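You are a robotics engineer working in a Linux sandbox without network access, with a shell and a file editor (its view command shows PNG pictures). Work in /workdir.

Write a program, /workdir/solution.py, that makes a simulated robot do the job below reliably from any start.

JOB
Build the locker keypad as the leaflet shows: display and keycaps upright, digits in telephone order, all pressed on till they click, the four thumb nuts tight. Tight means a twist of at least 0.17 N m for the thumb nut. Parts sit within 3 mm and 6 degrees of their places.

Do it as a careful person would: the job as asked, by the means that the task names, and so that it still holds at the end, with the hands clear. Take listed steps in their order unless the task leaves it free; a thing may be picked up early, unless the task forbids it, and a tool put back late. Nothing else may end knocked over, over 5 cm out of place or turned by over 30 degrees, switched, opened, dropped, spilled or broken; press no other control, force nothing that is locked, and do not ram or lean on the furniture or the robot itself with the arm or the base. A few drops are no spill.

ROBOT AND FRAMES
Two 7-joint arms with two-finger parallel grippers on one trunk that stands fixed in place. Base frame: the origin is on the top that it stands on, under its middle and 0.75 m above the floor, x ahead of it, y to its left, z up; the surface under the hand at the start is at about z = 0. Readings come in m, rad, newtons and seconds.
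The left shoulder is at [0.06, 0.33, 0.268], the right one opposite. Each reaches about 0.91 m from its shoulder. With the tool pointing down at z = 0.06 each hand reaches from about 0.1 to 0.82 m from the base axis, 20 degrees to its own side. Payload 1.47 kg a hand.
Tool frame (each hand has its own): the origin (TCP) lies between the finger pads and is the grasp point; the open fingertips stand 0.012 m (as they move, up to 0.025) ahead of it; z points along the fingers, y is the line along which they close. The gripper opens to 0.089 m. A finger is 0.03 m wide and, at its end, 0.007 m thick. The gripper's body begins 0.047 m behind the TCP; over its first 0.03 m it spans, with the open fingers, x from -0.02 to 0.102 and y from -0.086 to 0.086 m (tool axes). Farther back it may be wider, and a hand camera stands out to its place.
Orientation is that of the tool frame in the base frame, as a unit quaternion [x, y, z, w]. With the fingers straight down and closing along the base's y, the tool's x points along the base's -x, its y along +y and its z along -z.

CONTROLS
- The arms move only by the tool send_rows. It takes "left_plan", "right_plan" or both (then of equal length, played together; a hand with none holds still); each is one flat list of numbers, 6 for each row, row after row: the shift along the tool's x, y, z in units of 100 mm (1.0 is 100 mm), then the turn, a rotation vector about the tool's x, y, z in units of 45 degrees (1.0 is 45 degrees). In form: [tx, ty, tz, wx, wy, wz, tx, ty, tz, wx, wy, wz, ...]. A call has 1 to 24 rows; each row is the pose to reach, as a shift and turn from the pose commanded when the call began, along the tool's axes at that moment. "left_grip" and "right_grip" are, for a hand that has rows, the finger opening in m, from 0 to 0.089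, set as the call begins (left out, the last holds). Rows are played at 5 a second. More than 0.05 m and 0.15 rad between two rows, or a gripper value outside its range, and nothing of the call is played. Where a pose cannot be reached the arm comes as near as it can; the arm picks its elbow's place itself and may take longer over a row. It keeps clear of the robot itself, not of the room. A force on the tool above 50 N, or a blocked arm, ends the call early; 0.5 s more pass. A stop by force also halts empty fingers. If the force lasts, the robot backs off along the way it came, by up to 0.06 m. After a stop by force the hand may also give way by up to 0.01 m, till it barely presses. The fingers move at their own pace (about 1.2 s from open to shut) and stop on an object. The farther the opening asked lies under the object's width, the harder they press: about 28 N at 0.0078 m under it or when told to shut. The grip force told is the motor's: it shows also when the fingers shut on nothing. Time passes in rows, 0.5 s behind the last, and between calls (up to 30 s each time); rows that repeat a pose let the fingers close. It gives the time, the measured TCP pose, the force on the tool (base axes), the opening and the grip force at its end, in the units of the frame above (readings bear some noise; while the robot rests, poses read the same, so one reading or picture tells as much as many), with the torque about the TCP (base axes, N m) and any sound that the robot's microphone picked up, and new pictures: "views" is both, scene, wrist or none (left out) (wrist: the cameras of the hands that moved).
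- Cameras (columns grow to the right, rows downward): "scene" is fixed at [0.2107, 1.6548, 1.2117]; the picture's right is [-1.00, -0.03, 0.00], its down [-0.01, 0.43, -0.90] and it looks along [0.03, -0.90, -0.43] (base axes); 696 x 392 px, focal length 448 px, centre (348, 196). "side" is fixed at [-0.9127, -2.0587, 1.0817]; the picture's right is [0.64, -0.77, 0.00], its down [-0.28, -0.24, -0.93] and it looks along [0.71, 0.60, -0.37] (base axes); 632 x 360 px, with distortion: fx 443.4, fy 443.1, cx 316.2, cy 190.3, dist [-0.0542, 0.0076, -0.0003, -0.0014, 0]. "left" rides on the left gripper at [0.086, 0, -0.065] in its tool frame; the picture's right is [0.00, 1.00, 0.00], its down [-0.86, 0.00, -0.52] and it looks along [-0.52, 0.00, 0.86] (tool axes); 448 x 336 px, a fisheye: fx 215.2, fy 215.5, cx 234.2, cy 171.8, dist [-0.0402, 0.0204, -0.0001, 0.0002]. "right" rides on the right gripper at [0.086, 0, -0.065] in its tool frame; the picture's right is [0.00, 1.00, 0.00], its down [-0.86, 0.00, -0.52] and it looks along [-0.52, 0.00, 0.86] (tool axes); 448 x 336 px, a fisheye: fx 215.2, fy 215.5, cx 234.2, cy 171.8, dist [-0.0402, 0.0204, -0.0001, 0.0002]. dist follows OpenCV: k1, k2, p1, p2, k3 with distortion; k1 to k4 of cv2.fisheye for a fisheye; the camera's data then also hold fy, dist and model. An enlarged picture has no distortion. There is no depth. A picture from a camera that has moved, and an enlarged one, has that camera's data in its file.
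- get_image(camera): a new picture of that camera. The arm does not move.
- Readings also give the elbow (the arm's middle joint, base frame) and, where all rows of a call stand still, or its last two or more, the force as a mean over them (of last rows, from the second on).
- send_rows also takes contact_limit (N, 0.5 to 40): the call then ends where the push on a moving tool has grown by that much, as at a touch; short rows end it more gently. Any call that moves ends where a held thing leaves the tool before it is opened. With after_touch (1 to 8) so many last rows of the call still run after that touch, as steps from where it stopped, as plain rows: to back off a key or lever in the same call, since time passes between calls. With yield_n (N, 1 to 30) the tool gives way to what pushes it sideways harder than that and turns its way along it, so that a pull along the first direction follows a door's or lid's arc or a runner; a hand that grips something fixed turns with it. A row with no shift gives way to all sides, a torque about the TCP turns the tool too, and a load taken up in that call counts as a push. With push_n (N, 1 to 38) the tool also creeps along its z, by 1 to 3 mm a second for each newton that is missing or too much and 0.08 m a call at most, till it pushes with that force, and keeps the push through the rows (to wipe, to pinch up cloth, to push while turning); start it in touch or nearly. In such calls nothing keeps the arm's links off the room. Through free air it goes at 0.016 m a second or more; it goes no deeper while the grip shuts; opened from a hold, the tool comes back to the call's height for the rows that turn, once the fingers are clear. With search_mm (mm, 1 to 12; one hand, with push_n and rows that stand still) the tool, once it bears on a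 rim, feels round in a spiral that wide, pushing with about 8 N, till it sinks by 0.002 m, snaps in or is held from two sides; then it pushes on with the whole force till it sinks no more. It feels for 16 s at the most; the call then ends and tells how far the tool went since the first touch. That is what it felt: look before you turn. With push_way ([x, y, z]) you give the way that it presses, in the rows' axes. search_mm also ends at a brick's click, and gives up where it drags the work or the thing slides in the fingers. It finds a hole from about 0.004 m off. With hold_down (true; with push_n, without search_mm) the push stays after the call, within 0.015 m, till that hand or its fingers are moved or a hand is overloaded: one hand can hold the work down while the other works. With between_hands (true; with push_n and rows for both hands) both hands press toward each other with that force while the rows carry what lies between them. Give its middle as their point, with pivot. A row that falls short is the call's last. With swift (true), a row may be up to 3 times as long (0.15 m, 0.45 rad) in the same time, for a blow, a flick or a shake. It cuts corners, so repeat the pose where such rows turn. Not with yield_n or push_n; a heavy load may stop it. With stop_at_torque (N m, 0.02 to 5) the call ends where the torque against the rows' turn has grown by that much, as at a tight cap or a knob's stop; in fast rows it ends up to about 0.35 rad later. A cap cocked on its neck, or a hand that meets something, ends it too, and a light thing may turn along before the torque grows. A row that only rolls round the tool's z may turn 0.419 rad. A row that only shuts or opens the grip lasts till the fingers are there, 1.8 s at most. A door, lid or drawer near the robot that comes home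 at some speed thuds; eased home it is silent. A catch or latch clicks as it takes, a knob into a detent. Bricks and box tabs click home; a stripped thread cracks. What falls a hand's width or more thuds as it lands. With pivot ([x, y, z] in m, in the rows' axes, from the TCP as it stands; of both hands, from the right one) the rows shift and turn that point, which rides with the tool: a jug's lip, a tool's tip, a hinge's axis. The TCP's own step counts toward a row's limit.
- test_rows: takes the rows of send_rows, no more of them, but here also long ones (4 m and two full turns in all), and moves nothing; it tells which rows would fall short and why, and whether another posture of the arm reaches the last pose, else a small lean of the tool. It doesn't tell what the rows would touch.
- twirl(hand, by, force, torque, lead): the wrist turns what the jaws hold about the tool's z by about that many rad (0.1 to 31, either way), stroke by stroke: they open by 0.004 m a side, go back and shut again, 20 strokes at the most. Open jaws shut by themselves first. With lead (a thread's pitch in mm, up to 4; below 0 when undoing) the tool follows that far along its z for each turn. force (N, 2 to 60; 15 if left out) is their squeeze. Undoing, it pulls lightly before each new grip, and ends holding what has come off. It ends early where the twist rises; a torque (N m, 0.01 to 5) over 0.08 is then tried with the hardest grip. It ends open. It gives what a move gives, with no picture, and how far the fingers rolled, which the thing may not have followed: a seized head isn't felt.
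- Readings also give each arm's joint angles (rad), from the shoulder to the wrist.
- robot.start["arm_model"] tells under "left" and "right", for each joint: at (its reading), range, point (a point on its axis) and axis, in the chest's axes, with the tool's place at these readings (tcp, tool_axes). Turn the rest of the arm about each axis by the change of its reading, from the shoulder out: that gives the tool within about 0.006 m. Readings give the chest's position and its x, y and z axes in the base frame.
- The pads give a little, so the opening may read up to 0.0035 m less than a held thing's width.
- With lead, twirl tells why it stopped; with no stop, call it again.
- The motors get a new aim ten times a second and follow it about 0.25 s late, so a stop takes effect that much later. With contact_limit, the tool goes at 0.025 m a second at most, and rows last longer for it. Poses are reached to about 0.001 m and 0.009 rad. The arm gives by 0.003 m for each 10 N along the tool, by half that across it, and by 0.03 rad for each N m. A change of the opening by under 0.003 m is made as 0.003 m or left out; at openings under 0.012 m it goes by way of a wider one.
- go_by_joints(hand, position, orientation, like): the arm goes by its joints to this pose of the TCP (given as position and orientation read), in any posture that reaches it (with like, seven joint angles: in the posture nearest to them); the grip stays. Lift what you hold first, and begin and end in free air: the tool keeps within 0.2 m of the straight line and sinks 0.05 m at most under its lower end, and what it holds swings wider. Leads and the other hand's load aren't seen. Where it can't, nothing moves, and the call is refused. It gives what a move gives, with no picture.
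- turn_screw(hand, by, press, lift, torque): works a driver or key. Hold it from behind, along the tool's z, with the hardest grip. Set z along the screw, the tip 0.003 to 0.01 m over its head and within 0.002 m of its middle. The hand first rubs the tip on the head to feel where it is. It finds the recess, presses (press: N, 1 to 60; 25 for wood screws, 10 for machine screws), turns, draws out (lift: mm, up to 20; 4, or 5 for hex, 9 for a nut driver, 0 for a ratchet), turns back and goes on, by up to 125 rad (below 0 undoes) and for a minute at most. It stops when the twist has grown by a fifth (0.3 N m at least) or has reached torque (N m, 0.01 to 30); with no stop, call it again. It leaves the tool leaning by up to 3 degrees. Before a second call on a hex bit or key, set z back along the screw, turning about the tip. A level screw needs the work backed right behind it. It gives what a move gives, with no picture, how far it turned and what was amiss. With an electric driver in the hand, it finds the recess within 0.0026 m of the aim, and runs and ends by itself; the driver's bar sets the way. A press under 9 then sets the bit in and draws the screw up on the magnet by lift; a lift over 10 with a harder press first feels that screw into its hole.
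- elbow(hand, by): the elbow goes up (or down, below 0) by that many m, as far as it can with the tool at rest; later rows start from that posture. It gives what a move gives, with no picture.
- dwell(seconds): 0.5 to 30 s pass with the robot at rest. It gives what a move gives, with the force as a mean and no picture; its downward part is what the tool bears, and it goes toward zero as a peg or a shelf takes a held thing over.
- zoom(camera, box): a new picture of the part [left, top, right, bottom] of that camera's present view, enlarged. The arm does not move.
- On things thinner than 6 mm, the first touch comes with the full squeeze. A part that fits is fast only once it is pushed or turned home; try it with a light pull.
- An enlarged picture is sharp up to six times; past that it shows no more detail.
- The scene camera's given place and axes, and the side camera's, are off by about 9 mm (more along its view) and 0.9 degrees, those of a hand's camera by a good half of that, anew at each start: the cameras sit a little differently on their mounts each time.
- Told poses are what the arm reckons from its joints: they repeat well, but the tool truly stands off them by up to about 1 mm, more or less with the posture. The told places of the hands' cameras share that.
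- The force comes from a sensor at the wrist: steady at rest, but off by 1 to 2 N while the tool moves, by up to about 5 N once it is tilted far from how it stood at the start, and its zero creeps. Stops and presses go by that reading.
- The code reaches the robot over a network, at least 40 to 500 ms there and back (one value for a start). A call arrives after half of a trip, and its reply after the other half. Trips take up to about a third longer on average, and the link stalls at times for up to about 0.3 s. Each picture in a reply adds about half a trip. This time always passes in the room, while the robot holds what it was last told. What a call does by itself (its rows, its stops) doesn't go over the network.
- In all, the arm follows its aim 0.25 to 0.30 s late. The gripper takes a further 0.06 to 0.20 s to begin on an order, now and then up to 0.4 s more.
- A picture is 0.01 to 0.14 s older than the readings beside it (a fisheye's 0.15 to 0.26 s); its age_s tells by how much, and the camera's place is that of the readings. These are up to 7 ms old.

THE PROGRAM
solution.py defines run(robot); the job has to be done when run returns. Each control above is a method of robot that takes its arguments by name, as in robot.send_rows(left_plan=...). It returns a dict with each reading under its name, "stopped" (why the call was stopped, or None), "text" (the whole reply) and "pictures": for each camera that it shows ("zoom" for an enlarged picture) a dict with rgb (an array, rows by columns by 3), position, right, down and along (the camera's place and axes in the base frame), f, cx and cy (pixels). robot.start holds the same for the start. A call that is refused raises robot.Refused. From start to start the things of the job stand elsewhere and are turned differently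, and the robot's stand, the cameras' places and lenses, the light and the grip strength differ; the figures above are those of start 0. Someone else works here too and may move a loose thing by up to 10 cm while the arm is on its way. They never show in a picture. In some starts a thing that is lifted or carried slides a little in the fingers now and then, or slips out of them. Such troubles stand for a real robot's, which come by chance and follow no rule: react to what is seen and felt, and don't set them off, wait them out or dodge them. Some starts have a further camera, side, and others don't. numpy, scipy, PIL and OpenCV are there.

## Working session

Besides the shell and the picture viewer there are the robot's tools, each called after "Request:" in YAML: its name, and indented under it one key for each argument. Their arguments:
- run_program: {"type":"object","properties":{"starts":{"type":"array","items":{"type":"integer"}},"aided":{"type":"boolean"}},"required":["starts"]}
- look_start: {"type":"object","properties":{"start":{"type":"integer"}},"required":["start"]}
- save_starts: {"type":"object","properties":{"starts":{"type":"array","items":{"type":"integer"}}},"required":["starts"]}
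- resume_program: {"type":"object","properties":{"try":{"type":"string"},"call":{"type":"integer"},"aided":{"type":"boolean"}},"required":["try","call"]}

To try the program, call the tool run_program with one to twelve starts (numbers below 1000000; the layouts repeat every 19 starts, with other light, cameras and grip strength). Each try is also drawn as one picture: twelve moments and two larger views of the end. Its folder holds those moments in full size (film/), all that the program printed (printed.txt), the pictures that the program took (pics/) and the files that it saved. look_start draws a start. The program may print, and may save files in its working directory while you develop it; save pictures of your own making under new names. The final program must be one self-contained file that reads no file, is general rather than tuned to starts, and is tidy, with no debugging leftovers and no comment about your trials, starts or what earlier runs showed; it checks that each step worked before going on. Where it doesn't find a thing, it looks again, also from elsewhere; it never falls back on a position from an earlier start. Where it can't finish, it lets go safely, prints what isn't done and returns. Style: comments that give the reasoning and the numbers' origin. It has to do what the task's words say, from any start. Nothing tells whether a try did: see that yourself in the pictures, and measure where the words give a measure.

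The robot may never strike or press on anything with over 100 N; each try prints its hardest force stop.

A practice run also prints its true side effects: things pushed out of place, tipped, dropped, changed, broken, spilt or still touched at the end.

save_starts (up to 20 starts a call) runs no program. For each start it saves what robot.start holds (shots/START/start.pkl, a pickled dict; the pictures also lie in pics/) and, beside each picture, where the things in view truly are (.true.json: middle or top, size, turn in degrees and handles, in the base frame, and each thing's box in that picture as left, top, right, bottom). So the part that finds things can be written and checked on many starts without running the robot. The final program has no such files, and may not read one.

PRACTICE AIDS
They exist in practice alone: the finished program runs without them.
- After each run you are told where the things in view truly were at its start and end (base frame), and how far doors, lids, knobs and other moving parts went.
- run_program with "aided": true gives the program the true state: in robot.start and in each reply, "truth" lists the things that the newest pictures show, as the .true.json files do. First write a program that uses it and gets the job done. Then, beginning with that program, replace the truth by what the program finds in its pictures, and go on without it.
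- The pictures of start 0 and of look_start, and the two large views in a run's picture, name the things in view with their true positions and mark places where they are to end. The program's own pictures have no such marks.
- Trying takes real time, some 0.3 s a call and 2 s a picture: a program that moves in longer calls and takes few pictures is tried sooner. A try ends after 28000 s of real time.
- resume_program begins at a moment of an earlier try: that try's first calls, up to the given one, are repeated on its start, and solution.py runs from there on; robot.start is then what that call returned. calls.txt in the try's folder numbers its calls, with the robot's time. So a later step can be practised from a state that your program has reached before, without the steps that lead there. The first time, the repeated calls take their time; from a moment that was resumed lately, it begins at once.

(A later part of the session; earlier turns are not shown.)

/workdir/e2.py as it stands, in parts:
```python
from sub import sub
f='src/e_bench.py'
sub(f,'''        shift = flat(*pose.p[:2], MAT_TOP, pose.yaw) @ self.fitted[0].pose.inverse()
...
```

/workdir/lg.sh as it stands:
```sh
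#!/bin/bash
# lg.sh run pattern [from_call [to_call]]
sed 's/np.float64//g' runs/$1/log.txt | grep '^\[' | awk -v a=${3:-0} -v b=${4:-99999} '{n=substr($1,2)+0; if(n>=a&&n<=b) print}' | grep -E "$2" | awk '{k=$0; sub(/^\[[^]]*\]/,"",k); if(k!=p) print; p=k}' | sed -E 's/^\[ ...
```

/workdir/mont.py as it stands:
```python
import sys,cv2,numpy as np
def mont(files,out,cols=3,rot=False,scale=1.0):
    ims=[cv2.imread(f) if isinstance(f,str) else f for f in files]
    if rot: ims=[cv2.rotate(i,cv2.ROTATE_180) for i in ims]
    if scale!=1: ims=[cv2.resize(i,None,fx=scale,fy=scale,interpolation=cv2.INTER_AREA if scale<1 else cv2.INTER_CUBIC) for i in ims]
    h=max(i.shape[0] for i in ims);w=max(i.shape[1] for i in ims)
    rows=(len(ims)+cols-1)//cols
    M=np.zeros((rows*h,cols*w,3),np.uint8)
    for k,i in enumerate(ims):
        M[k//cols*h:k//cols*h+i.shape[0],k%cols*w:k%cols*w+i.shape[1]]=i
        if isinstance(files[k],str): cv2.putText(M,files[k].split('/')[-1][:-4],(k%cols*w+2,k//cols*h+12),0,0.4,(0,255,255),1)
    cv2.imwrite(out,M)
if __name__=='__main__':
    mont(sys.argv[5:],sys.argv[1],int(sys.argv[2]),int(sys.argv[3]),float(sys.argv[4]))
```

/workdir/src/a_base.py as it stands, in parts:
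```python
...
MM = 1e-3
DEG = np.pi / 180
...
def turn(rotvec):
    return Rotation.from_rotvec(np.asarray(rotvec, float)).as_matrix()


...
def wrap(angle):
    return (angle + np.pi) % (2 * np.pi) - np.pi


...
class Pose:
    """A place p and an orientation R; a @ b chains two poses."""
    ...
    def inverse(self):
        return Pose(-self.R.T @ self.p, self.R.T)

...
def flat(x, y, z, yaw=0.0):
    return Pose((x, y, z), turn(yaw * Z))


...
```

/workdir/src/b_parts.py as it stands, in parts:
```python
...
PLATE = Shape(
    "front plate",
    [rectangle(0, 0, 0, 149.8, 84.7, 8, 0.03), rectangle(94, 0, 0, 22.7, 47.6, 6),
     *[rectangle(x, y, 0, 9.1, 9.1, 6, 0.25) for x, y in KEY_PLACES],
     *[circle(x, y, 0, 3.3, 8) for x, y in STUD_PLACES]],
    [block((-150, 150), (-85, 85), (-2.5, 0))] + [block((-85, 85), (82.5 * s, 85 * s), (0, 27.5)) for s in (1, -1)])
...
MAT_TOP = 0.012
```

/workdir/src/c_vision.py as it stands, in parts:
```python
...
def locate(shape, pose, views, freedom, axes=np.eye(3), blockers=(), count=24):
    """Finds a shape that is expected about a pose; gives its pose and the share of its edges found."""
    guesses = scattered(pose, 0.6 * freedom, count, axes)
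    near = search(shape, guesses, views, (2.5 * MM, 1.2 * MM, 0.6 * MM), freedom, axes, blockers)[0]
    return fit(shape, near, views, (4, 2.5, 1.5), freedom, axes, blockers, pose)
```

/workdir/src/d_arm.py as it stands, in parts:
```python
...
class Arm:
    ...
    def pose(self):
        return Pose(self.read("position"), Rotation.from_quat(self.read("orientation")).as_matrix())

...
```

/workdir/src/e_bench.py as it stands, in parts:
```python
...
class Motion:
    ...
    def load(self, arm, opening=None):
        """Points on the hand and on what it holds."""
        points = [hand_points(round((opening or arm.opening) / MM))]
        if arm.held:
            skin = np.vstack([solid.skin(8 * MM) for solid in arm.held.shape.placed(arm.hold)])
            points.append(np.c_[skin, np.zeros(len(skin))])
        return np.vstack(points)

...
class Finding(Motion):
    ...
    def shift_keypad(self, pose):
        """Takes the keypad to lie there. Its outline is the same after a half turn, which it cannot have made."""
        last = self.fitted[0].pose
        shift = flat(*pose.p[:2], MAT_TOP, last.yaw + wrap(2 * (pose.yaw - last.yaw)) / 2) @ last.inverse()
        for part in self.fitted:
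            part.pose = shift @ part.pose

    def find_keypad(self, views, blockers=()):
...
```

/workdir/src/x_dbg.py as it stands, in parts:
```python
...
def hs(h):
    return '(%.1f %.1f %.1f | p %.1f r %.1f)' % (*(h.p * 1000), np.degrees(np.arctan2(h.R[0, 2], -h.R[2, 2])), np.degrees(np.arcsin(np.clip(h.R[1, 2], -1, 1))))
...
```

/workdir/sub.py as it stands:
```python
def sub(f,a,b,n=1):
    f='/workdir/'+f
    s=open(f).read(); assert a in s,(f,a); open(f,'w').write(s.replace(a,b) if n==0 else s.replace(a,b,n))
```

```bash
cd /workdir && for s in 79 85; do echo "== $s"; cat runs/038_start$s/printed.txt | grep -v '^\[' | tail -14 | cut -c1-200; done; W=170 ./lg.sh 038_start79 'TROUBLE|=====|survey|rummage|examine' 780
```

```text
== 79
END [('keycap', 1)] 1864.2
== 85
END [('keycap', 1)] 2015.8
[790] ===== keycap right (564.27 -205.77 16.00 | yaw -47.02 lean 0.00 0.00)
[796] examine keycap (559.53 -207.28 18.92 | yaw 32.90 lean -1.36 2.77) 0.65 2
[809] TROUBLE the keypad is not where it was 
[836] survey (201.17 78.91 11.99 | yaw -0.07 lean -0.00 -0.00) [('k', [371.0, -71.0]), ('h', [368.0, 82.0])]
[836] ===== keycap right (371.03 -71.04 16.00 | yaw 60.36 lean 0.00 0.00)
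[844] examine keycap (371.40 -70.87 18.98 | yaw 59.74 lean -0.54 -0.90) 0.75 2
[857] TROUBLE the keypad is not where it was 
[883] survey (201.17 78.91 11.99 | yaw -0.07 lean -0.00 -0.00) [('k', [371.0, -72.0]), ('h', [368.0, 82.0])]
[883] ===== keycap right (371.07 -71.51 16.00 | yaw 29.93 lean 0.00 0.00)
[891] examine keycap (371.96 -71.95 23.06 | yaw -60.46 lean 32.10 18.57) 0.63 2
[894] examine keycap (370.95 -70.54 18.86 | yaw 29.83 lean -0.43 1.49) 0.65 3
[907] TROUBLE the keypad is not where it was 
[933] survey (201.17 78.91 11.99 | yaw -0.07 lean -0.00 -0.00) [('d', [222.0, 90.0]), ('k', [371.0, -73.0]), ('t', [211.0, 149.0]), ('k', [297.0, -2.0]), ('t', [319.0, -2
[933] ===== keycap right (340.93 -2.28 16.00 | yaw 90.20 lean 0.00 0.00)
[941] examine keycap (376.07 6.72 -35.86 | yaw -101.32 lean 96.80 0.24) 0.36 2
[944] examine keycap (371.62 6.35 -34.69 | yaw 68.60 lean -82.16 -0.95) 0.41 3
[944] TROUBLE the keycap is not where it was 
[962] survey (201.17 78.91 11.99 | yaw -0.07 lean -0.00 -0.00) [('t', [217.0, 105.0]), ('t', [217.0, 33.0]), ('t', [219.0, 67.0]), ('t', [505.0, 11.0]), ('k', [371.0, -71
[962] ===== keycap left (387.30 9.56 16.00 | yaw 171.25 lean 0.00 0.00)
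[968] examine keycap (401.59 5.62 13.73 | yaw 89.72 lean -1.67 -0.28) 0.29 2
[971] examine keycap (384.17 2.61 28.89 | yaw -89.93 lean 20.36 -0.02) 0.33 3
[971] TROUBLE the keycap is not where it was 
[991] survey (201.17 78.91 11.99 | yaw -0.07 lean -0.00 -0.00) [('k', [231.0, 127.0]), ('k', [233.0, 29.0]), ('k', [229.0, 93.0]), ('t', [495.0, 25.0]), ('t', [495.0, 133
[991] ===== keycap left (389.33 140.66 16.00 | yaw 0.05 lean 0.00 0.00)
[997] examine keycap (378.43 138.19 15.31 | yaw -94.85 lean 94.51 4.51) 0.25 2
[1000] examine keycap (382.52 136.23 20.54 | yaw -95.27 lean 93.96 3.02) 0.23 3
[1000] TROUBLE the keycap is not where it was 
[1021] survey (201.17 78.91 11.99 | yaw -0.07 lean -0.00 -0.00) [('k', [253.0, 43.0]), ('k', [477.0, 41.0]), ('k', [247.0, 89.0]), ('k', [247.0, 111.0]), ('k', [477.0, 11
[1021] ===== keycap left (361.10 24.70 16.00 | yaw -179.68 lean 0.00 0.00)
[1027] examine keycap (359.78 24.97 23.67 | yaw -84.76 lean 94.31 2.17) 0.41 2
[1030] examine keycap (358.31 9.70 34.06 | yaw -89.73 lean 23.33 -0.71) 0.32 3
[1030] TROUBLE the keycap is not where it was 
```

```bash
cd /workdir && W=190 ./lg.sh 038_start79 'TROUBLE|=====|keypad|board|find big|AGAIN|hold|set down' 700 935; echo; W=170 ./lg.sh 038_start85 'TROUBLE|=====|keypad|board|find big|survey' 860 1030
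```

```text
[700] grip (215.04 -279.59 42.21 | yaw 173.20 lean -19.01 -159.29) lean 20 hold (0.0 0.0 24.1 | p -20.0 r 0.0) 0.0441 strain 0
[706] hold (-0.7 0.0 24.4 | p -20.0 r 0.0) -> (-1.5 -0.7 24.7 | p -19.5 r -0.0) 1.0
[708] set down (437.25 -195.92 44.52 | yaw 150.00 lean -82.50 -142.89) lean 15 part (430.81 -191.39 21.07 | yaw 150.02 lean -2.24 -3.85) drop 0
[720] grip (431.27 -191.03 43.17 | yaw 149.41 lean 91.48 154.75) lean 0 hold (0.0 0.0 24.1 | p 0.0 r 0.0) 0.0445 strain 0
[726] hold (0.1 0.0 24.5 | p 0.0 r 0.0) -> (-0.3 -0.9 24.4 | p 0.2 r -0.1) 1.0
[730] hold (-0.3 -0.9 24.4 | p 0.2 r -0.1) -> (-1.6 0.7 24.3 | p 0.2 r 0.0) 0.99
[732] keypad (363.90 79.68 11.86 | yaw -0.04 lean -0.00 -0.01) 0.9
[732]    board (-0.76 0.61 -0.01 | yaw -0.00 lean -0.00 -0.00) 0.8
[738] ===== keycap right (518.06 -299.79 18.99 | yaw 34.18 lean 0.38 -0.47)
[746] grip (517.92 -300.41 43.50 | yaw -145.72 lean -101.28 148.60) lean 0 hold (0.0 0.0 24.1 | p 0.0 r 0.0) 0.0441 strain 0
[752] hold (0.2 0.0 23.9 | p 0.0 r 0.0) -> (-0.7 0.1 24.6 | p -0.4 r -0.4) 1.0
[755] hold (-0.7 0.1 24.6 | p -0.4 r -0.4) -> (-1.8 -0.6 24.3 | p -0.2 r -0.2) 1.0
[757] keypad (363.70 79.23 11.83 | yaw -0.01 lean -0.00 0.00) 0.97
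[757]    board (0.37 -0.90 -0.00 | yaw -0.03 lean -0.00 0.00) 0.4
[763] ===== keycap right (170.58 -155.34 16.00 | yaw 46.74 lean 0.00 0.00)
[772] grip (167.51 -156.00 31.61 | yaw -133.63 lean 123.13 -117.38) lean 10 hold (6.0 -0.0 24.1 | p -10.0 r 0.0) 0.0441 strain 0
[778] hold (6.2 -0.0 23.5 | p -10.0 r 0.0) -> (4.9 0.3 23.3 | p -9.5 r 0.3) 0.96
[781] hold (4.9 0.3 23.3 | p -9.5 r 0.3) -> (5.1 -0.6 23.6 | p -9.5 r 0.4) 0.99
[783] keypad (366.91 77.95 11.84 | yaw -1.52 lean 0.00 -0.01) 0.58
[783]    board (0.09 -0.37 -0.00 | yaw -0.01 lean -0.00 0.00) 0.15
[790] ===== keycap right (564.27 -205.77 16.00 | yaw -47.02 lean 0.00 0.00)
[798] grip (559.71 -207.24 43.17 | yaw 123.11 lean -150.62 -98.23) lean 0 hold (0.0 0.0 24.1 | p 0.0 r 0.0) 0.0445 strain 0
[804] hold (0.2 0.0 23.8 | p 0.0 r 0.0) -> (-0.2 -0.8 24.3 | p -0.7 r -0.2) 1.0
[807] hold (-0.2 -0.8 24.3 | p -0.7 r -0.2) -> (0.8 0.4 23.5 | p 0.5 r -0.1) 1.0
[809] keypad (366.46 67.24 11.96 | yaw -0.74 lean -0.00 0.00) 0.09
[809] TROUBLE the keypad is not where it was 
[813] set down (370.21 -71.78 43.68 | yaw 0.00 lean -0.00 0.00) lean 0 part (370.97 -71.31 20.14 | yaw -29.95 lean -0.48 0.17) drop 0
[836] find big keypad (368.10 81.77 15.42 | yaw -0.06 lean -0.00 -0.00) 0.4
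[836] find big keypad (438.07 78.22 16.53 | yaw 0.47 lean -0.00 0.00) 0.33
[836] find big keypad (269.49 82.45 12.12 | yaw -0.04 lean -0.00 -0.00) 0.26
[836] ===== keycap right (371.03 -71.04 16.00 | yaw 60.36 lean 0.00 0.00)
[846] grip (371.35 -70.81 43.35 | yaw -30.51 lean -91.37 -155.05) lean 0 hold (0.0 0.0 24.1 | p 0.0 r 0.0) 0.0441 strain 0
[852] hold (0.2 0.0 24.1 | p 0.0 r 0.0) -> (0.1 0.7 24.1 | p 0.2 r 0.1) 0.9
[855] hold (0.1 0.7 24.1 | p 0.2 r 0.1) -> (-0.6 0.5 24.2 | p 0.4 r 0.3) 0.99
[857] keypad (374.09 82.28 11.98 | yaw -0.35 lean -0.00 0.00) 0.07
[857] TROUBLE the keypad is not where it was 
[861] set down (370.19 -71.03 44.34 | yaw 0.00 lean -0.00 0.00) lean 0 part (370.97 -71.31 20.18 | yaw -60.35 lean -0.53 0.03) drop 0
[883] find big keypad (356.14 73.99 8.19 | yaw 0.19 lean -0.00 0.00) 0.36
[883] find big keypad (437.34 74.78 11.49 | yaw 0.31 lean -0.00 -0.00) 0.27
[883] find big keypad (249.03 73.63 10.12 | yaw 0.39 lean -0.00 -0.00) 0.22
[883] ===== keycap right (371.07 -71.51 16.00 | yaw 29.93 lean 0.00 0.00)
[896] grip (370.76 -70.53 43.35 | yaw -149.85 lean -89.99 154.94) lean 1 hold (0.0 0.0 24.1 | p 0.0 r 0.0) 0.0441 strain 0
[902] hold (-0.1 0.0 23.8 | p 0.0 r 0.0) -> (0.1 -0.1 23.8 | p 0.9 r -0.1) 0.95
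[905] hold (0.1 -0.1 23.8 | p 0.9 r -0.1) -> (-0.5 0.6 23.5 | p 0.9 r -0.1) 1.0
[907] keypad (365.22 75.71 11.96 | yaw -0.10 lean -0.01 0.01) 0.02
[907] TROUBLE the keypad is not where it was 
[911] set down (370.68 -70.54 43.75 | yaw 0.00 lean -0.00 0.00) lean 0 part (370.97 -71.31 20.25 | yaw -30.12 lean -0.84 0.37) drop 0
[933] find big keypad (360.28 71.17 12.77 | yaw 0.05 lean 0.01 0.00) 0.28
[933] find big keypad (453.92 72.51 14.45 | yaw 0.83 lean 0.01 -0.00) 0.23
[933] find big keypad (257.20 79.14 9.80 | yaw -0.55 lean -0.00 0.00) 0.15
[933] ===== keycap right (340.93 -2.28 16.00 | yaw 90.20 lean 0.00 0.00)

[861] ===== keycap left (122.67 91.98 16.00 | yaw -166.30 lean 0.00 0.00)
[884] keypad (366.23 94.90 12.03 | yaw -0.34 lean -0.00 0.00) 0.17
[884] TROUBLE the keypad is not where it was 
[915] find big keypad (362.23 81.89 16.67 | yaw 0.88 lean 0.00 -0.00) 0.49
[915] find big keypad (271.44 83.92 14.13 | yaw -0.64 lean 0.00 -0.00) 0.31
[915] find big keypad (468.42 77.71 12.47 | yaw 0.66 lean 0.00 0.00) 0.34
[915] survey (202.76 79.98 12.00 | yaw 0.18 lean 0.01 -0.00) [('k', [249.0, -71.0]), ('h', [361.0, 82.0])]
[915] ===== keycap right (249.23 -71.11 16.00 | yaw -176.18 lean 0.00 0.00)
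[937] keypad (367.41 98.77 12.00 | yaw 0.69 lean -0.00 0.00) 0.12
[937] TROUBLE the keypad is not where it was 
[966] find big keypad (367.07 85.51 11.59 | yaw 0.24 lean 0.00 0.00) 0.41
[966] find big keypad (277.59 86.48 13.55 | yaw 179.25 lean 0.00 -0.00) 0.36
[966] find big keypad (469.90 86.66 14.14 | yaw -0.87 lean 0.00 0.00) 0.32
[966] survey (202.76 79.98 12.00 | yaw 0.18 lean 0.01 -0.00) [('k', [373.0, -70.0]), ('h', [367.0, 85.0])]
[966] ===== keycap right (372.60 -70.02 16.00 | yaw -144.81 lean 0.00 0.00)
[988] keypad (369.07 94.05 12.01 | yaw 0.33 lean -0.00 0.01) 0.02
[988] TROUBLE the keypad is not where it was 
[1016] find big keypad (377.66 67.36 12.45 | yaw -179.52 lean 0.00 -0.00) 0.23
[1016] find big keypad (280.59 81.12 11.97 | yaw -0.13 lean 0.00 -0.00) 0.27
[1016] find big keypad (448.05 82.08 10.72 | yaw 0.43 lean 0.00 0.00) 0.28
[1016] survey (202.76 79.98 12.00 | yaw 0.18 lean 0.01 -0.00) [('k', [373.0, -69.0]), ('k', [268.0, 5.0]), ('t', [209.0, 3.0]), ('h', [367.0, 85.0])]
[1016] ===== keycap left (268.15 4.69 16.00 | yaw -178.90 lean 0.00 0.00)
[1025] TROUBLE the keycap is not where it was 
```

```bash
cd /workdir && ls runs/038_start79 | grep -E '^o' | tail -30; cat src/x_dbg.py; cat lib.py
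```

```text
o234_survey.jpg
o235_survey.jpg
o236_survey.jpg
o237_survey.jpg
o238_survey.jpg
o239_missed.jpg
o240_missed.jpg
o241_missed.jpg
o242_survey.jpg
o243_survey.jpg
o244_survey.jpg
o245_survey.jpg
o246_survey.jpg
o247_survey.jpg
o248_survey.jpg
o249_survey.jpg
o250_missed.jpg
o251_missed.jpg
o252_missed.jpg
o253_survey.jpg
o254_survey.jpg
o255_survey.jpg
o256_survey.jpg
o257_survey.jpg
o258_survey.jpg
o259_survey.jpg
o260_survey.jpg
o261_missed.jpg
o262_missed.jpg
o263_missed.jpg


import pickle as _pickle
np.set_printoptions(suppress=True, linewidth=170, precision=2)
def ps(pose):
    lean = np.degrees(swing(Z, pose.R[:, 2]))
    return '(%.2f %.2f %.2f | yaw %.2f lean %.2f %.2f)' % (*(pose.p * 1000), np.degrees(pose.yaw), lean[0], lean[1])
def st(arm, reply, tag=''):
    extra = {k: v for k, v in reply.items() if not k.startswith(('left_', 'right_', 'chest', 'head', 'left j', 'right j', 'stopped in')) and k not in ('t', 'text', 'stopped', 'pictures', 'truth')}
    n = arm.name
    print(tag, 't', reply['t'], n, np.array(reply[n + '_position']) * 1000, 'F', reply.get(n + '_mean force', reply[n + '_wrist_force']), 'M', reply[n + '_moment'], 'open', reply[n + '_opening'], 'gf', reply[n + '_grip_force'], 'STOP ' + reply['stopped'][:90] if reply['stopped'] else '', extra or '')
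_n = [0]
def overlay(view, items, tag='', scale=2):
    im = cv2.resize(view.image.astype(np.uint8)[:, :, ::-1], None, fx=scale, fy=scale, interpolation=cv2.INTER_CUBIC)
    for k, (shape, pose) in enumerate(items):
        pts = visible_edges(shape, pose, view, ())[0]
        for u in view.project(pts):
            cv2.circle(im, tuple(np.round(((u + .5) * scale - .5) * 16).astype(int)), 18, [(0, 0, 255), (255, 0, 255), (0, 255, 255)][k % 3], -1, cv2.LINE_AA, 4)
    cv2.putText(im, tag, (4, im.shape[0] - 6), 0, 0.6, (0, 255, 255), 1)
    return im
def save(view, items, tag=''):
    _n[0] += 1
    cv2.imwrite('o%03d_%s.jpg' % (_n[0], tag), overlay(view, items, tag))
    dump(view, 'v%03d_%s.pkl' % (_n[0], tag))
def dump(view, name):
    a = view.arm
    _pickle.dump(dict(rgb=cv2.imencode('.png', view.image.astype(np.uint8))[1], f=view.f, centre=view.centre, told=(view.told.p, view.told.R), camera=(view.camera.p, view.camera.R), tool=(view.fingers[0].pose.p, view.fingers[0].pose.R), opening=view.fingers[1].low[1] * 2), open(name, 'wb'))
class FakeArm:
    def __init__(self): self.mount = None
def load(name, arm=None):
    d = _pickle.load(open(name, 'rb'))
    if d['rgb'].ndim < 3: d['rgb'] = cv2.imdecode(d['rgb'], 1)
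    told, cam = Pose(*d['told']), Pose(*d['camera'])
    pic = dict(rgb=d['rgb'], f=d['f'], cx=d['centre'][0] + .5, cy=d['centre'][1] + .5, position=told.p, right=told.R[:, 0], down=told.R[:, 1], along=told.R[:, 2])
    arm = arm or FakeArm()
    if arm.mount is None: arm.mount = told.inverse() @ cam
    arm.pose, arm.opening = Pose(*d['tool']), d['opening']
    v = View(pic, arm); v.rgb = d['rgb']; v.tool = arm.pose; v.name = name.split('/')[-1]
    return v
import time as _time
_job = [None]; _t0 = _time.time()
def log(*a):
    j = _job[0]
    print('[%d %.0f %.0f]' % (j.left.robot.count, j.left.readings['t'], _time.time() - _t0) if j else '', *a)
def hs(h):
    return '(%.1f %.1f %.1f | p %.1f r %.1f)' % (*(h.p * 1000), np.degrees(np.arctan2(h.R[0, 2], -h.R[2, 2])), np.degrees(np.arcsin(np.clip(h.R[1, 2], -1, 1))))
def note(views, shape, pose, tag):
    for v in views:
        _n[0] += 1
        cv2.imwrite('o%03d_%s.jpg' % (_n[0], tag), overlay(v, [(shape, pose)], '%d %s' % (_n[0], tag), 1), [cv2.IMWRITE_JPEG_QUALITY, 88])
        dump(v, 'v%03d_%s_%s.pkl' % (_n[0], v.arm.name, tag))
        _pickle.dump((shape.name, pose.p, pose.R), open('p%03d.pkl' % _n[0], 'wb'))
_SH = lambda: {s.name: s for s in (HOUSING, BOARD, PLATE, DISPLAY, CAP, NUT)}
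def checkpoint(job):
    def P(p): return dict(shape=p.shape.name, p=p.pose.p, R=p.pose.R, rough=p.rough, label=p.label, done=p.done)
    _pickle.dump(dict(mat=(job.mat.p, job.mat.R), mounts=[(a.mount.p, a.mount.R) for a in job.arms], loose=[P(p) for p in job.loose], fitted=[P(p) for p in job.fitted],
                      model=job.left.robot.start['arm_model'], lens=[a.lens for a in job.arms], count=job.left.robot.count), open('ck%d.pkl' % job.left.robot.count, 'wb'))
    import resource; log('CHECKPOINT', job.left.robot.count, len(job.fitted), 'rss', resource.getrusage(0).ru_maxrss // 1024, 'cpu', round(_time.process_time()))
def restore(job, d):
    def Q(e):
        p = Part(_SH()[e['shape']], Pose(e['p'], e['R']), e['rough']); p.label = e['label']; p.done = e.get('done', True); return p
    job.mat = Pose(*d['mat']); job.loose = [Q(e) for e in d['loose']]; job.fitted = [Q(e) for e in d['fitted']]
    for a, m in zip(job.arms, d['mounts']): a.mount = Pose(*m)
    job.stale = False
import glob,json,sys,time,os,pickle
exec(''.join(open(f).read() for f in sorted(glob.glob('/workdir/src/[a-w]_*.py')))+open('/workdir/src/x_dbg.py').read())
from mont import mont
RUNS=[d.split('/')[-1] for d in sorted(glob.glob('/workdir/runs/028_*'))]
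def meta(run): return json.load(open(f'/workdir/runs/{run}/meta.json'))
class Run:
    def __init__(s,run):
        s.run=run; s.arms={n:FakeArm() for n in('left','right')}
        f=f'/workdir/runs/{run}/cal.pkl'
        s.cal=pickle.load(open(f,'rb')) if os.path.exists(f) else None
        for n,a in s.arms.items(): a.mount=Pose(*s.cal[n]) if s.cal else Pose()
    def load(s,f): return load(f if f[0]=='/' else f'/workdir/runs/{s.run}/'+f,s.arms['left' if '_left_' in f else 'right'])
    def views(s,pat): return [s.load(f) for f in sorted(glob.glob(f'/workdir/runs/{s.run}/v*_{pat}.pkl'))]

def pic(path, arm, opening=0.04):
    """a View from a run's pics folder"""
    d = json.load(open(path[:-4] + '.json')); d['rgb'] = cv2.imread(path)[:, :, ::-1]
    told = Pose(d['position'], Rotation.from_matrix(np.c_[d['right'], d['down'], d['along']]).as_matrix())
    arm.pose, arm.opening = told @ CAMERA.inverse(), opening
    v = View(d, arm); v.name = path.split('/')[-1]; v.tool = arm.pose
    return v
def fake(mount=None):
    a = FakeArm(); a.mount = mount or Pose(); return a
def zooms(run): return sorted(glob.glob(f'/workdir/runs/{run}/pics/*_zoom.png'))
SH=_SH()
```

```bash
cd /workdir && f=$(ls runs/038_start79/o*keypad.jpg | tail -12); echo $f; python3 mont.py m.png 4 0 0.7 $f
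```

```text
runs/038_start79/o166_keypad.jpg runs/038_start79/o167_keypad.jpg runs/038_start79/o173_keypad.jpg runs/038_start79/o174_keypad.jpg runs/038_start79/o180_keypad.jpg runs/038_start79/o181_keypad.jpg runs/038_start79/o187_keypad.jpg runs/038_start79/o188_keypad.jpg runs/038_start79/o202_keypad.jpg runs/038_start79/o203_keypad.jpg runs/038_start79/o218_keypad.jpg runs/038_start79/o219_keypad.jpg
```

View /workdir/m.png

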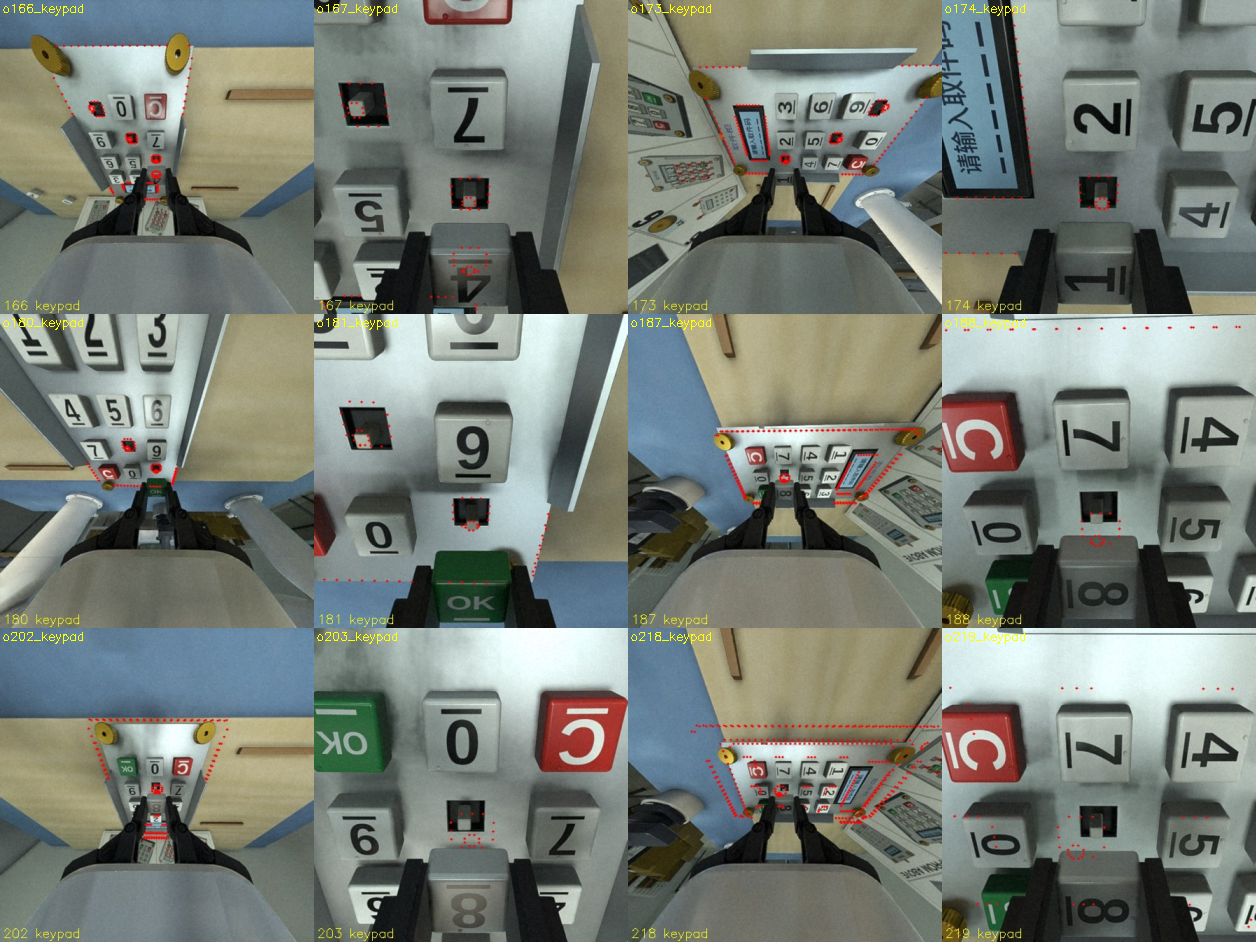

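```bash
cd /workdir && cat > t43.py <<'E'
import pickle,glob,numpy as np,re
for s in (76,79,81,82,83,85,87,89,93,94):
    fs=sorted(glob.glob(f'runs/038_start{s}/ck*.pkl'),key=lambda f:int(re.findall(r'ck(\d+)',f)[0]))
    print(s,[ '%.0e'%abs(np.linalg.det(pickle.load(open(f,'rb'))['fitted'][0]['R'])-1) for f in fs][-8:],len(fs))
E
python3 t43.py
```

```text
76 ['4e-06', '1e-05', '6e-05', '2e-04', '9e-04', '4e-03', '1e-02', '6e-02'] 16
79 ['3e-06', '1e-05', '5e-05', '2e-04', '9e-04', '3e-03', '1e-02', '6e-02'] 18
81 ['8e-14', '3e-09', '4e-08', '2e-07', '2e-04', '7e-04', '3e-03', '1e-02'] 10
82 ['9e-08', '4e-07', '1e-06', '6e-06', '2e-05', '9e-05', '4e-04', '1e-03'] 19
83 ['3e-06', '1e-05', '6e-05', '2e-04', '9e-04', '4e-03', '1e-02', '5e-02'] 19
85 ['5e-07', '2e-06', '8e-06', '3e-05', '1e-04', '5e-04', '4e-03', '2e-02'] 18
87 ['1e-06', '5e-06', '2e-05', '9e-05', '3e-04', '1e-03', '6e-03', '2e-02'] 19
89 ['9e-07', '7e-06', '3e-05', '1e-04', '5e-04', '2e-03', '7e-03', '3e-02'] 18
93 ['8e-08', '3e-07', '1e-06', '5e-06', '2e-05', '8e-05', '3e-04', '1e-03'] 19
94 ['3e-09', '1e-08', '5e-08', '2e-07', '3e-06', '1e-05', '1e-04', '4e-04'] 14
```

```bash
cd /workdir && cp -r src old/src_038 && cat sub.py && python3 - <<'E'
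from sub import sub
sub('src/e_bench.py','''        last = self.fitted[0].pose
        shift = flat(*pose.p[:2], MAT_TOP, last.yaw + wrap(2 * (pose.yaw - last.yaw)) / 2) @ last.inverse()
        for part in self.fitted:
            part.pose = shift @ part.pose
''','''        housing, last = self.fitted[0], self.fitted[0].pose
        housing.pose = flat(*pose.p[:2], MAT_TOP, last.yaw + wrap(2 * (pose.yaw - last.yaw)) / 2)
        for part in self.fitted[1:]:
            part.pose = housing.pose @ last.inverse() @ part.pose
''')
E
W=200 ./lg.sh 038_start84 '.' 95 305 | grep -v 'find big' | head -90
```

```text
def sub(f,a,b,n=1):
    f='/workdir/'+f
    s=open(f).read(); assert a in s,(f,a); open(f,'w').write(s.replace(a,b) if n==0 else s.replace(a,b,n))
[102] examine display (401.07 581.63 20.41 | yaw 118.42 lean -0.07 0.00) 0.86 2
[102]    read display 0.69 (401.07 581.63 20.41 | yaw -61.58 lean -0.07 0.00)
[102]    again display 0.68 1.0 (401.08 581.64 20.50 | yaw -61.59 lean 0.07 0.12)
[102] grips [(0.9), (1.7), (4.2), (5.1), (6.1), (8.3), (8.3), (9.5)]
[104] grip (401.10 581.66 42.20 | yaw -151.59 lean 85.60 -158.26) lean 0 hold (0.0 0.0 21.7 | p 0.0 r 0.0) 0.0554 strain 0
[105] last look (401.08 581.85 20.54 | yaw -61.56 lean -0.21 0.37) 1.0
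[108] gripped 0.0399 [ 0.22 -0.41 -0.05]
[110] hold (0.2 0.0 21.7 | p 0.0 r 0.0) -> (0.4 -0.2 21.4 | p 0.2 r 0.2) 1.0
[110]    in hand display 0.73
[113] hold (0.4 -0.2 21.4 | p 0.2 r 0.2) -> (-0.3 -0.5 22.0 | p 0.1 r 0.4) 1.0
[115] keypad (352.55 215.36 11.62 | yaw -175.98 lean 0.01 0.03) 0.82
[115]    board (0.02 0.07 -0.02 | yaw -0.05 lean -0.00 0.00) 0.97
[117]    rel (0.39 0.16 12.85 | yaw 0.12 lean 0.02 0.16) [0.1, -0.2, 0.5] 0
[117]    pre False
[118]    rel (-0.39 0.40 0.95 | yaw 0.12 lean 0.02 0.16) [-0.3, 0.1, 1.8] 0
[119]    rel (-0.22 0.45 -0.65 | yaw 0.12 lean -0.06 0.24) [-3.2, 0.5, 27.0] 1
[119]    pushed True
[121] CHECKPOINT 121 3 rss 221 cpu 48
[121] ===== front plate left (369.35 414.46 22.94 | yaw -0.07 lean -0.20 0.05)
[127] big (369.24 414.43 22.39 | yaw -0.03 lean -0.25 0.23) 0.95
[127] grips [(0.3), (1.5), (3.3), (5.3)]
[129] grip (369.39 498.18 50.17 | yaw 179.97 lean -0.08 -179.77) lean 0 hold (0.0 83.8 27.8 | p 0.0 r 0.0) 0.0182 strain 0
[130] last look (369.31 414.60 22.49 | yaw -0.01 lean -0.26 0.21) 0.95
[133] gripped 0.0026 [-0.37 -0.15 -0.47]
[135] hold (-0.4 83.8 27.3 | p 0.0 r 0.0) -> (-0.0 83.4 28.3 | p 0.3 r 1.1) 0.9
[139]    hold? (-1.4 81.1 30.6 | p -1.3 r 1.7) 0.27
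[139] hold (-0.0 83.4 28.3 | p 0.3 r 1.1) -> (-1.4 81.1 30.6 | p -1.3 r 1.7) 0.27
[139] TROUBLE the front plate is not rightly in the fingers 
[144] set down (369.20 498.57 48.83 | yaw 5.70 lean 178.47 9.00) lean 1 part (369.31 414.60 22.49 | yaw -0.01 lean -0.26 0.21) drop 0
[167] survey (199.89 179.25 12.00 | yaw -0.04 lean -0.00 -0.00) [('f', [322.0, 409.0]), ('d', [255.0, -269.0]), ('k', [184.0, 593.0]), ('t', [178.0, 549.0]), ('k', [178.0, -37.0]), ('k', [196.0, -299.
[167] ===== front plate left (322.32 409.21 19.20 | yaw -178.01 lean -0.15 0.13)
[173] big (322.10 408.57 19.22 | yaw -177.88 lean -0.12 -0.68) 0.59
[173] TROUBLE the front plate is not where it was 
[193] survey (199.89 179.25 12.00 | yaw -0.04 lean -0.00 -0.00) [('f', [322.0, 409.0]), ('t', [178.0, 549.0]), ('t', [182.0, 591.0]), ('k', [178.0, -135.0]), ('k', [176.0, -36.0]), ('k', [365.0, -287.
[193] ===== front plate left (322.44 408.90 19.64 | yaw -177.99 lean -0.07 0.00)
[199] big (322.08 408.39 19.44 | yaw -177.88 lean -0.09 -0.56) 0.58
[199] TROUBLE the front plate is not where it was 
[219] survey (199.89 179.25 12.00 | yaw -0.04 lean -0.00 -0.00) [('f', [323.0, 409.0]), ('t', [184.0, 593.0]), ('t', [178.0, 549.0]), ('k', [178.0, -35.0]), ('k', [196.0, -299.0]), ('k', [364.0, -287.
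[219] ===== front plate left (322.53 409.08 19.38 | yaw -177.99 lean -0.18 0.09)
[225] big (322.02 408.47 19.25 | yaw -177.88 lean -0.12 -0.56) 0.56
[225] TROUBLE the front plate is not where it was 
[245] survey (199.89 179.25 12.00 | yaw -0.04 lean -0.00 -0.00) [('f', [322.0, 409.0]), ('d', [265.0, -270.0]), ('k', [184.0, 593.0]), ('t', [178.0, 549.0]), ('k', [180.0, -35.0]), ('k', [196.0, -299.
[245] ===== front plate left (322.42 409.32 18.86 | yaw -178.01 lean -0.18 0.16)
[251] big (321.94 408.27 19.49 | yaw -177.90 lean -0.19 -0.52) 0.59
[251] TROUBLE the front plate is not where it was 
[271] survey (199.89 179.25 12.00 | yaw -0.04 lean -0.00 -0.00) [('f', [322.0, 409.0]), ('t', [178.0, 549.0]), ('k', [182.0, 591.0]), ('k', [178.0, -135.0]), ('k', [182.0, -35.0]), ('k', [365.0, -287.
[271] ===== front plate left (322.43 408.98 19.93 | yaw -178.00 lean -0.05 -0.05)
[277] big (321.94 408.43 19.26 | yaw -177.88 lean -0.07 -0.58) 0.58
[277] TROUBLE the front plate is not where it was 
[297] survey (199.89 179.25 12.00 | yaw -0.04 lean -0.00 -0.00) [('f', [323.0, 409.0]), ('d', [264.0, -270.0]), ('k', [184.0, 593.0]), ('t', [178.0, 549.0]), ('k', [178.0, -35.0]), ('k', [196.0, -299.
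[297] ===== front plate left (322.59 408.87 19.35 | yaw -177.98 lean -0.14 0.13)
[303] big (322.00 408.33 19.46 | yaw -177.89 lean -0.14 -0.44) 0.59
[303] TROUBLE the front plate is not where it was 
[305] END 3 260.106097658
```

```bash
cd /workdir && grep -E 'find big' runs/038_start84/log.txt | sed -n 1,22p | cut -c1-120; ls runs/038_start84/ | head -80 | tr '\n' ' '; python3 mont.py m.png 4 0 0.7 $(ls runs/038_start84/o*.jpg | grep -E 'hold|big' | sed -n 9,16p)
```

```text
[29 35 59] find big front plate (343.79 217.80 23.27 | yaw -176.26 lean -0.00 0.00) 0.28
[29 35 59] find big front plate (367.66 419.40 23.95 | yaw -0.28 lean -0.00 0.00) 0.71
[29 35 59] find big front plate (462.49 225.77 24.65 | yaw -177.19 lean -0.00 0.00) 0.19
[45 61 119] find big circuit board (357.25 -7.59 18.71 | yaw 0.02 lean -0.00 0.00) 0.72
[45 61 120] find big circuit board (313.51 167.60 14.32 | yaw 3.28 lean -0.00 0.00) 0.12
[45 61 121] find big circuit board (262.00 -7.37 19.23 | yaw 179.81 lean -0.00 -0.00) 0.45
[63 96 201] find big housing (352.53 214.26 10.54 | yaw -176.05 lean 0.00 0.00) 0.77
[63 96 207] find big keypad (352.53 214.26 10.54 | yaw -176.05 lean 0.00 0.00) 0.77
[63 96 232] find big circuit board (359.77 -11.04 12.60 | yaw -0.22 lean 0.00 -0.00) 0.72
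[63 96 234] find big circuit board (321.17 397.24 16.55 | yaw 179.89 lean -0.00 -0.00) 0.18
[63 96 235] find big circuit board (264.51 -10.76 14.02 | yaw -179.91 lean 0.00 -0.00) 0.46
[63 96 249] find big front plate (369.37 414.61 22.35 | yaw -0.12 lean -0.00 0.00) 0.75
[167 292 583] find big keypad (324.20 202.20 11.05 | yaw -173.05 lean -0.00 0.01) 0.69
[167 292 583] find big keypad (323.01 407.47 14.35 | yaw -178.03 lean 0.00 -0.00) 0.24
[167 292 584] find big keypad (420.80 214.15 10.27 | yaw 6.88 lean -0.00 -0.00) 0.46
[167 292 591] find big front plate (322.44 408.74 20.64 | yaw -177.91 lean -0.00 0.00) 0.51
[167 292 592] find big front plate (418.57 412.21 21.93 | yaw 2.02 lean -0.00 -0.00) 0.43
[167 292 592] find big front plate (247.58 467.93 22.81 | yaw -87.49 lean 0.00 0.00) 0.11
[193 351 688] find big keypad (321.65 407.79 7.38 | yaw -178.33 lean 0.00 -0.00) 0.24
[193 351 689] find big keypad (324.12 202.22 11.59 | yaw -173.02 lean 0.00 0.00) 0.72
[193 351 690] find big keypad (417.67 411.48 8.85 | yaw 1.74 lean 0.00 -0.00) 0.24
[193 351 696] find big front plate (322.40 409.28 19.74 | yaw -178.02 lean -0.00 0.00) 0.51
calls.txt ck121.pkl ck94.pkl film film.png log.txt o001_survey.jpg o002_survey.jpg o003_survey.jpg o004_survey.jpg o005_survey.jpg o006_survey.jpg o007_survey.jpg o008_survey.jpg o009_big.jpg o010_big.jpg o011_last.jpg o012_hold.jpg o013_hold.jpg o014_keypad.jpg o015_keypad.jpg o016_keypad.jpg o017_seated.jpg o018_seated.jpg o019_examine.jpg o020_examine.jpg o021_last.jpg o022_hold.jpg o023_hold.jpg o024_keypad.jpg o025_keypad.jpg o026_big.jpg o027_big.jpg o028_last.jpg o029_hold.jpg o030_hold.jpg o031_survey.jpg o032_survey.jpg o033_survey.jpg o034_survey.jpg o035_survey.jpg o036_survey.jpg o037_survey.jpg o038_survey.jpg o039_big.jpg o040_big.jpg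 o041_survey.jpg o042_survey.jpg o043_survey.jpg o044_survey.jpg o045_survey.jpg o046_survey.jpg o047_survey.jpg o048_survey.jpg o049_big.jpg o050_big.jpg o051_survey.jpg o052_survey.jpg o053_survey.jpg o054_survey.jpg o055_survey.jpg o056_survey.jpg o057_survey.jpg o058_survey.jpg o059_big.jpg o060_big.jpg o061_survey.jpg o062_survey.jpg o063_survey.jpg o064_survey.jpg o065_survey.jpg o066_survey.jpg o067_survey.jpg o068_survey.jpg o069_big.jpg o070_big.jpg o071_survey.jpg o072_survey.jpg o073_survey.jpg o074_survey.jpg 
```

View /workdir/m.png

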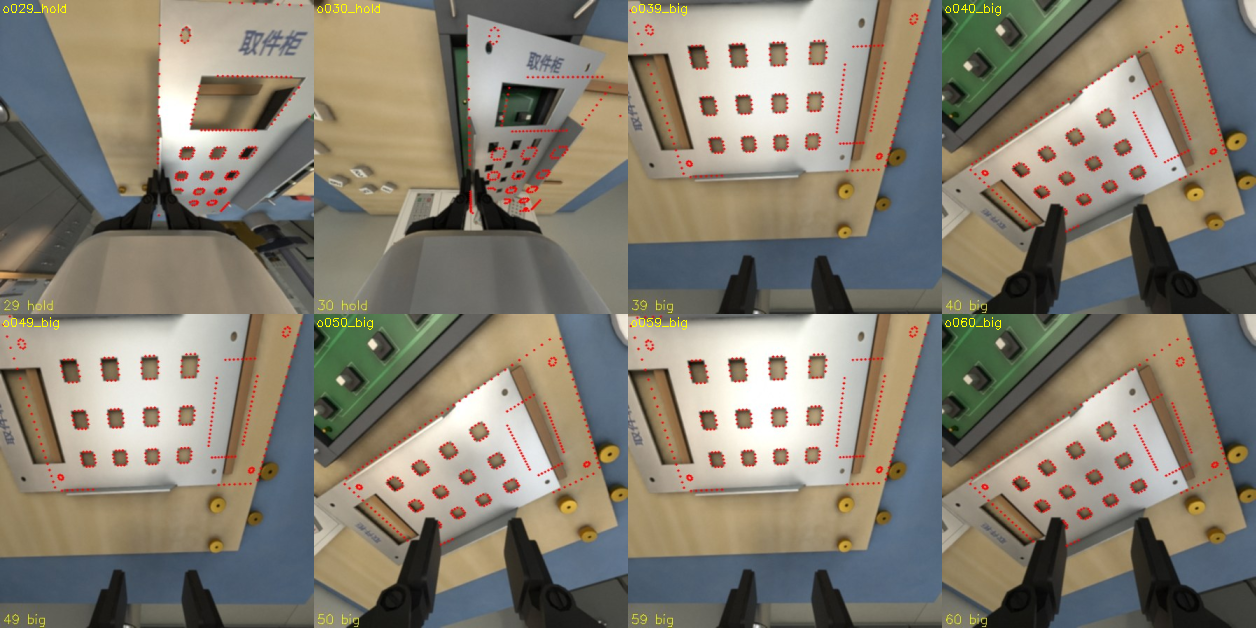

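```bash
cd /workdir && sed -n 133,148p runs/038_start84/calls.txt | cut -c1-260; cat > t44.py <<'E'
from lib import *
r='runs/038_start84/'
v=load(glob.glob(r+'v030*')[0]); 
n,p,R=pickle.load(open(r+'p029.pkl','rb')); v0=load(glob.glob(r+'v029*')[0])
hold=v0.tool.inverse()@Pose(p,R)
print(hs(hold))
best=[]
for pitch in range(-40,41,5):
    c=Pose((0,0,0.012)); 
    h=c@Pose(R=turn(pitch*DEG*Y))@c.inverse()@hold
    pose,share=locate(PLATE,v.tool@h,[v],np.array([8*MM,MM,6*MM,0.04,0.06,0.01]),v.tool.R,count=100)
    print(pitch,hs(v.tool.inverse()@pose),round(share,2))
E
python3 t44.py
```

```text
133 242.7 s send_rows
134 244.9 s send_rows
135 245.3 s zoom
136 246.3 s test_rows
137 252.1 s send_rows
138 253.3 s send_rows
139 253.6 s zoom
140 255.2 s send_rows
141 256.9 s send_rows
142 257.6 s test_rows
143 263.3 s send_rows
144 265.7 s send_rows
145 266.8 s send_rows
146 268.1 s send_rows
147 270.4 s send_rows
148 270.7 s test_rows
(-0.0 83.4 28.3 | p 0.3 r 1.1)
-40 (-23.1 83.3 23.0 | p 40.9 r -0.3) 0.28
-35 (-12.1 83.4 22.0 | p 30.5 r -2.1) 0.25
-30 (-12.7 83.1 20.9 | p 25.5 r -0.6) 0.23
-25 (-13.6 83.2 20.8 | p 26.3 r -1.9) 0.24
-20 (4.4 82.7 30.3 | p 17.3 r -0.5) 0.22
-15 (3.1 82.6 32.9 | p 13.8 r 1.0) 0.26
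-10 (2.3 82.6 35.6 | p 13.4 r -1.6) 0.24
-5 (3.7 81.5 30.2 | p 7.8 r 3.4) 0.27
0 (-9.5 81.6 19.9 | p 4.6 r 0.9) 0.23
5 (14.9 83.5 22.7 | p -2.0 r -0.5) 0.33
10 (-3.8 83.5 30.7 | p -14.5 r 1.8) 0.32
15 (-3.3 83.8 30.1 | p -14.7 r 2.5) 0.33
20 (1.2 83.8 20.8 | p -18.0 r 0.6) 0.35
25 (4.5 83.1 16.6 | p -26.0 r -1.4) 0.24
30 (3.0 83.3 17.8 | p -26.1 r -1.6) 0.27
35 (0.5 84.1 17.5 | p -37.5 r -2.1) 0.25
40 (-3.2 82.6 16.8 | p -40.6 r 0.1) 0.4
```

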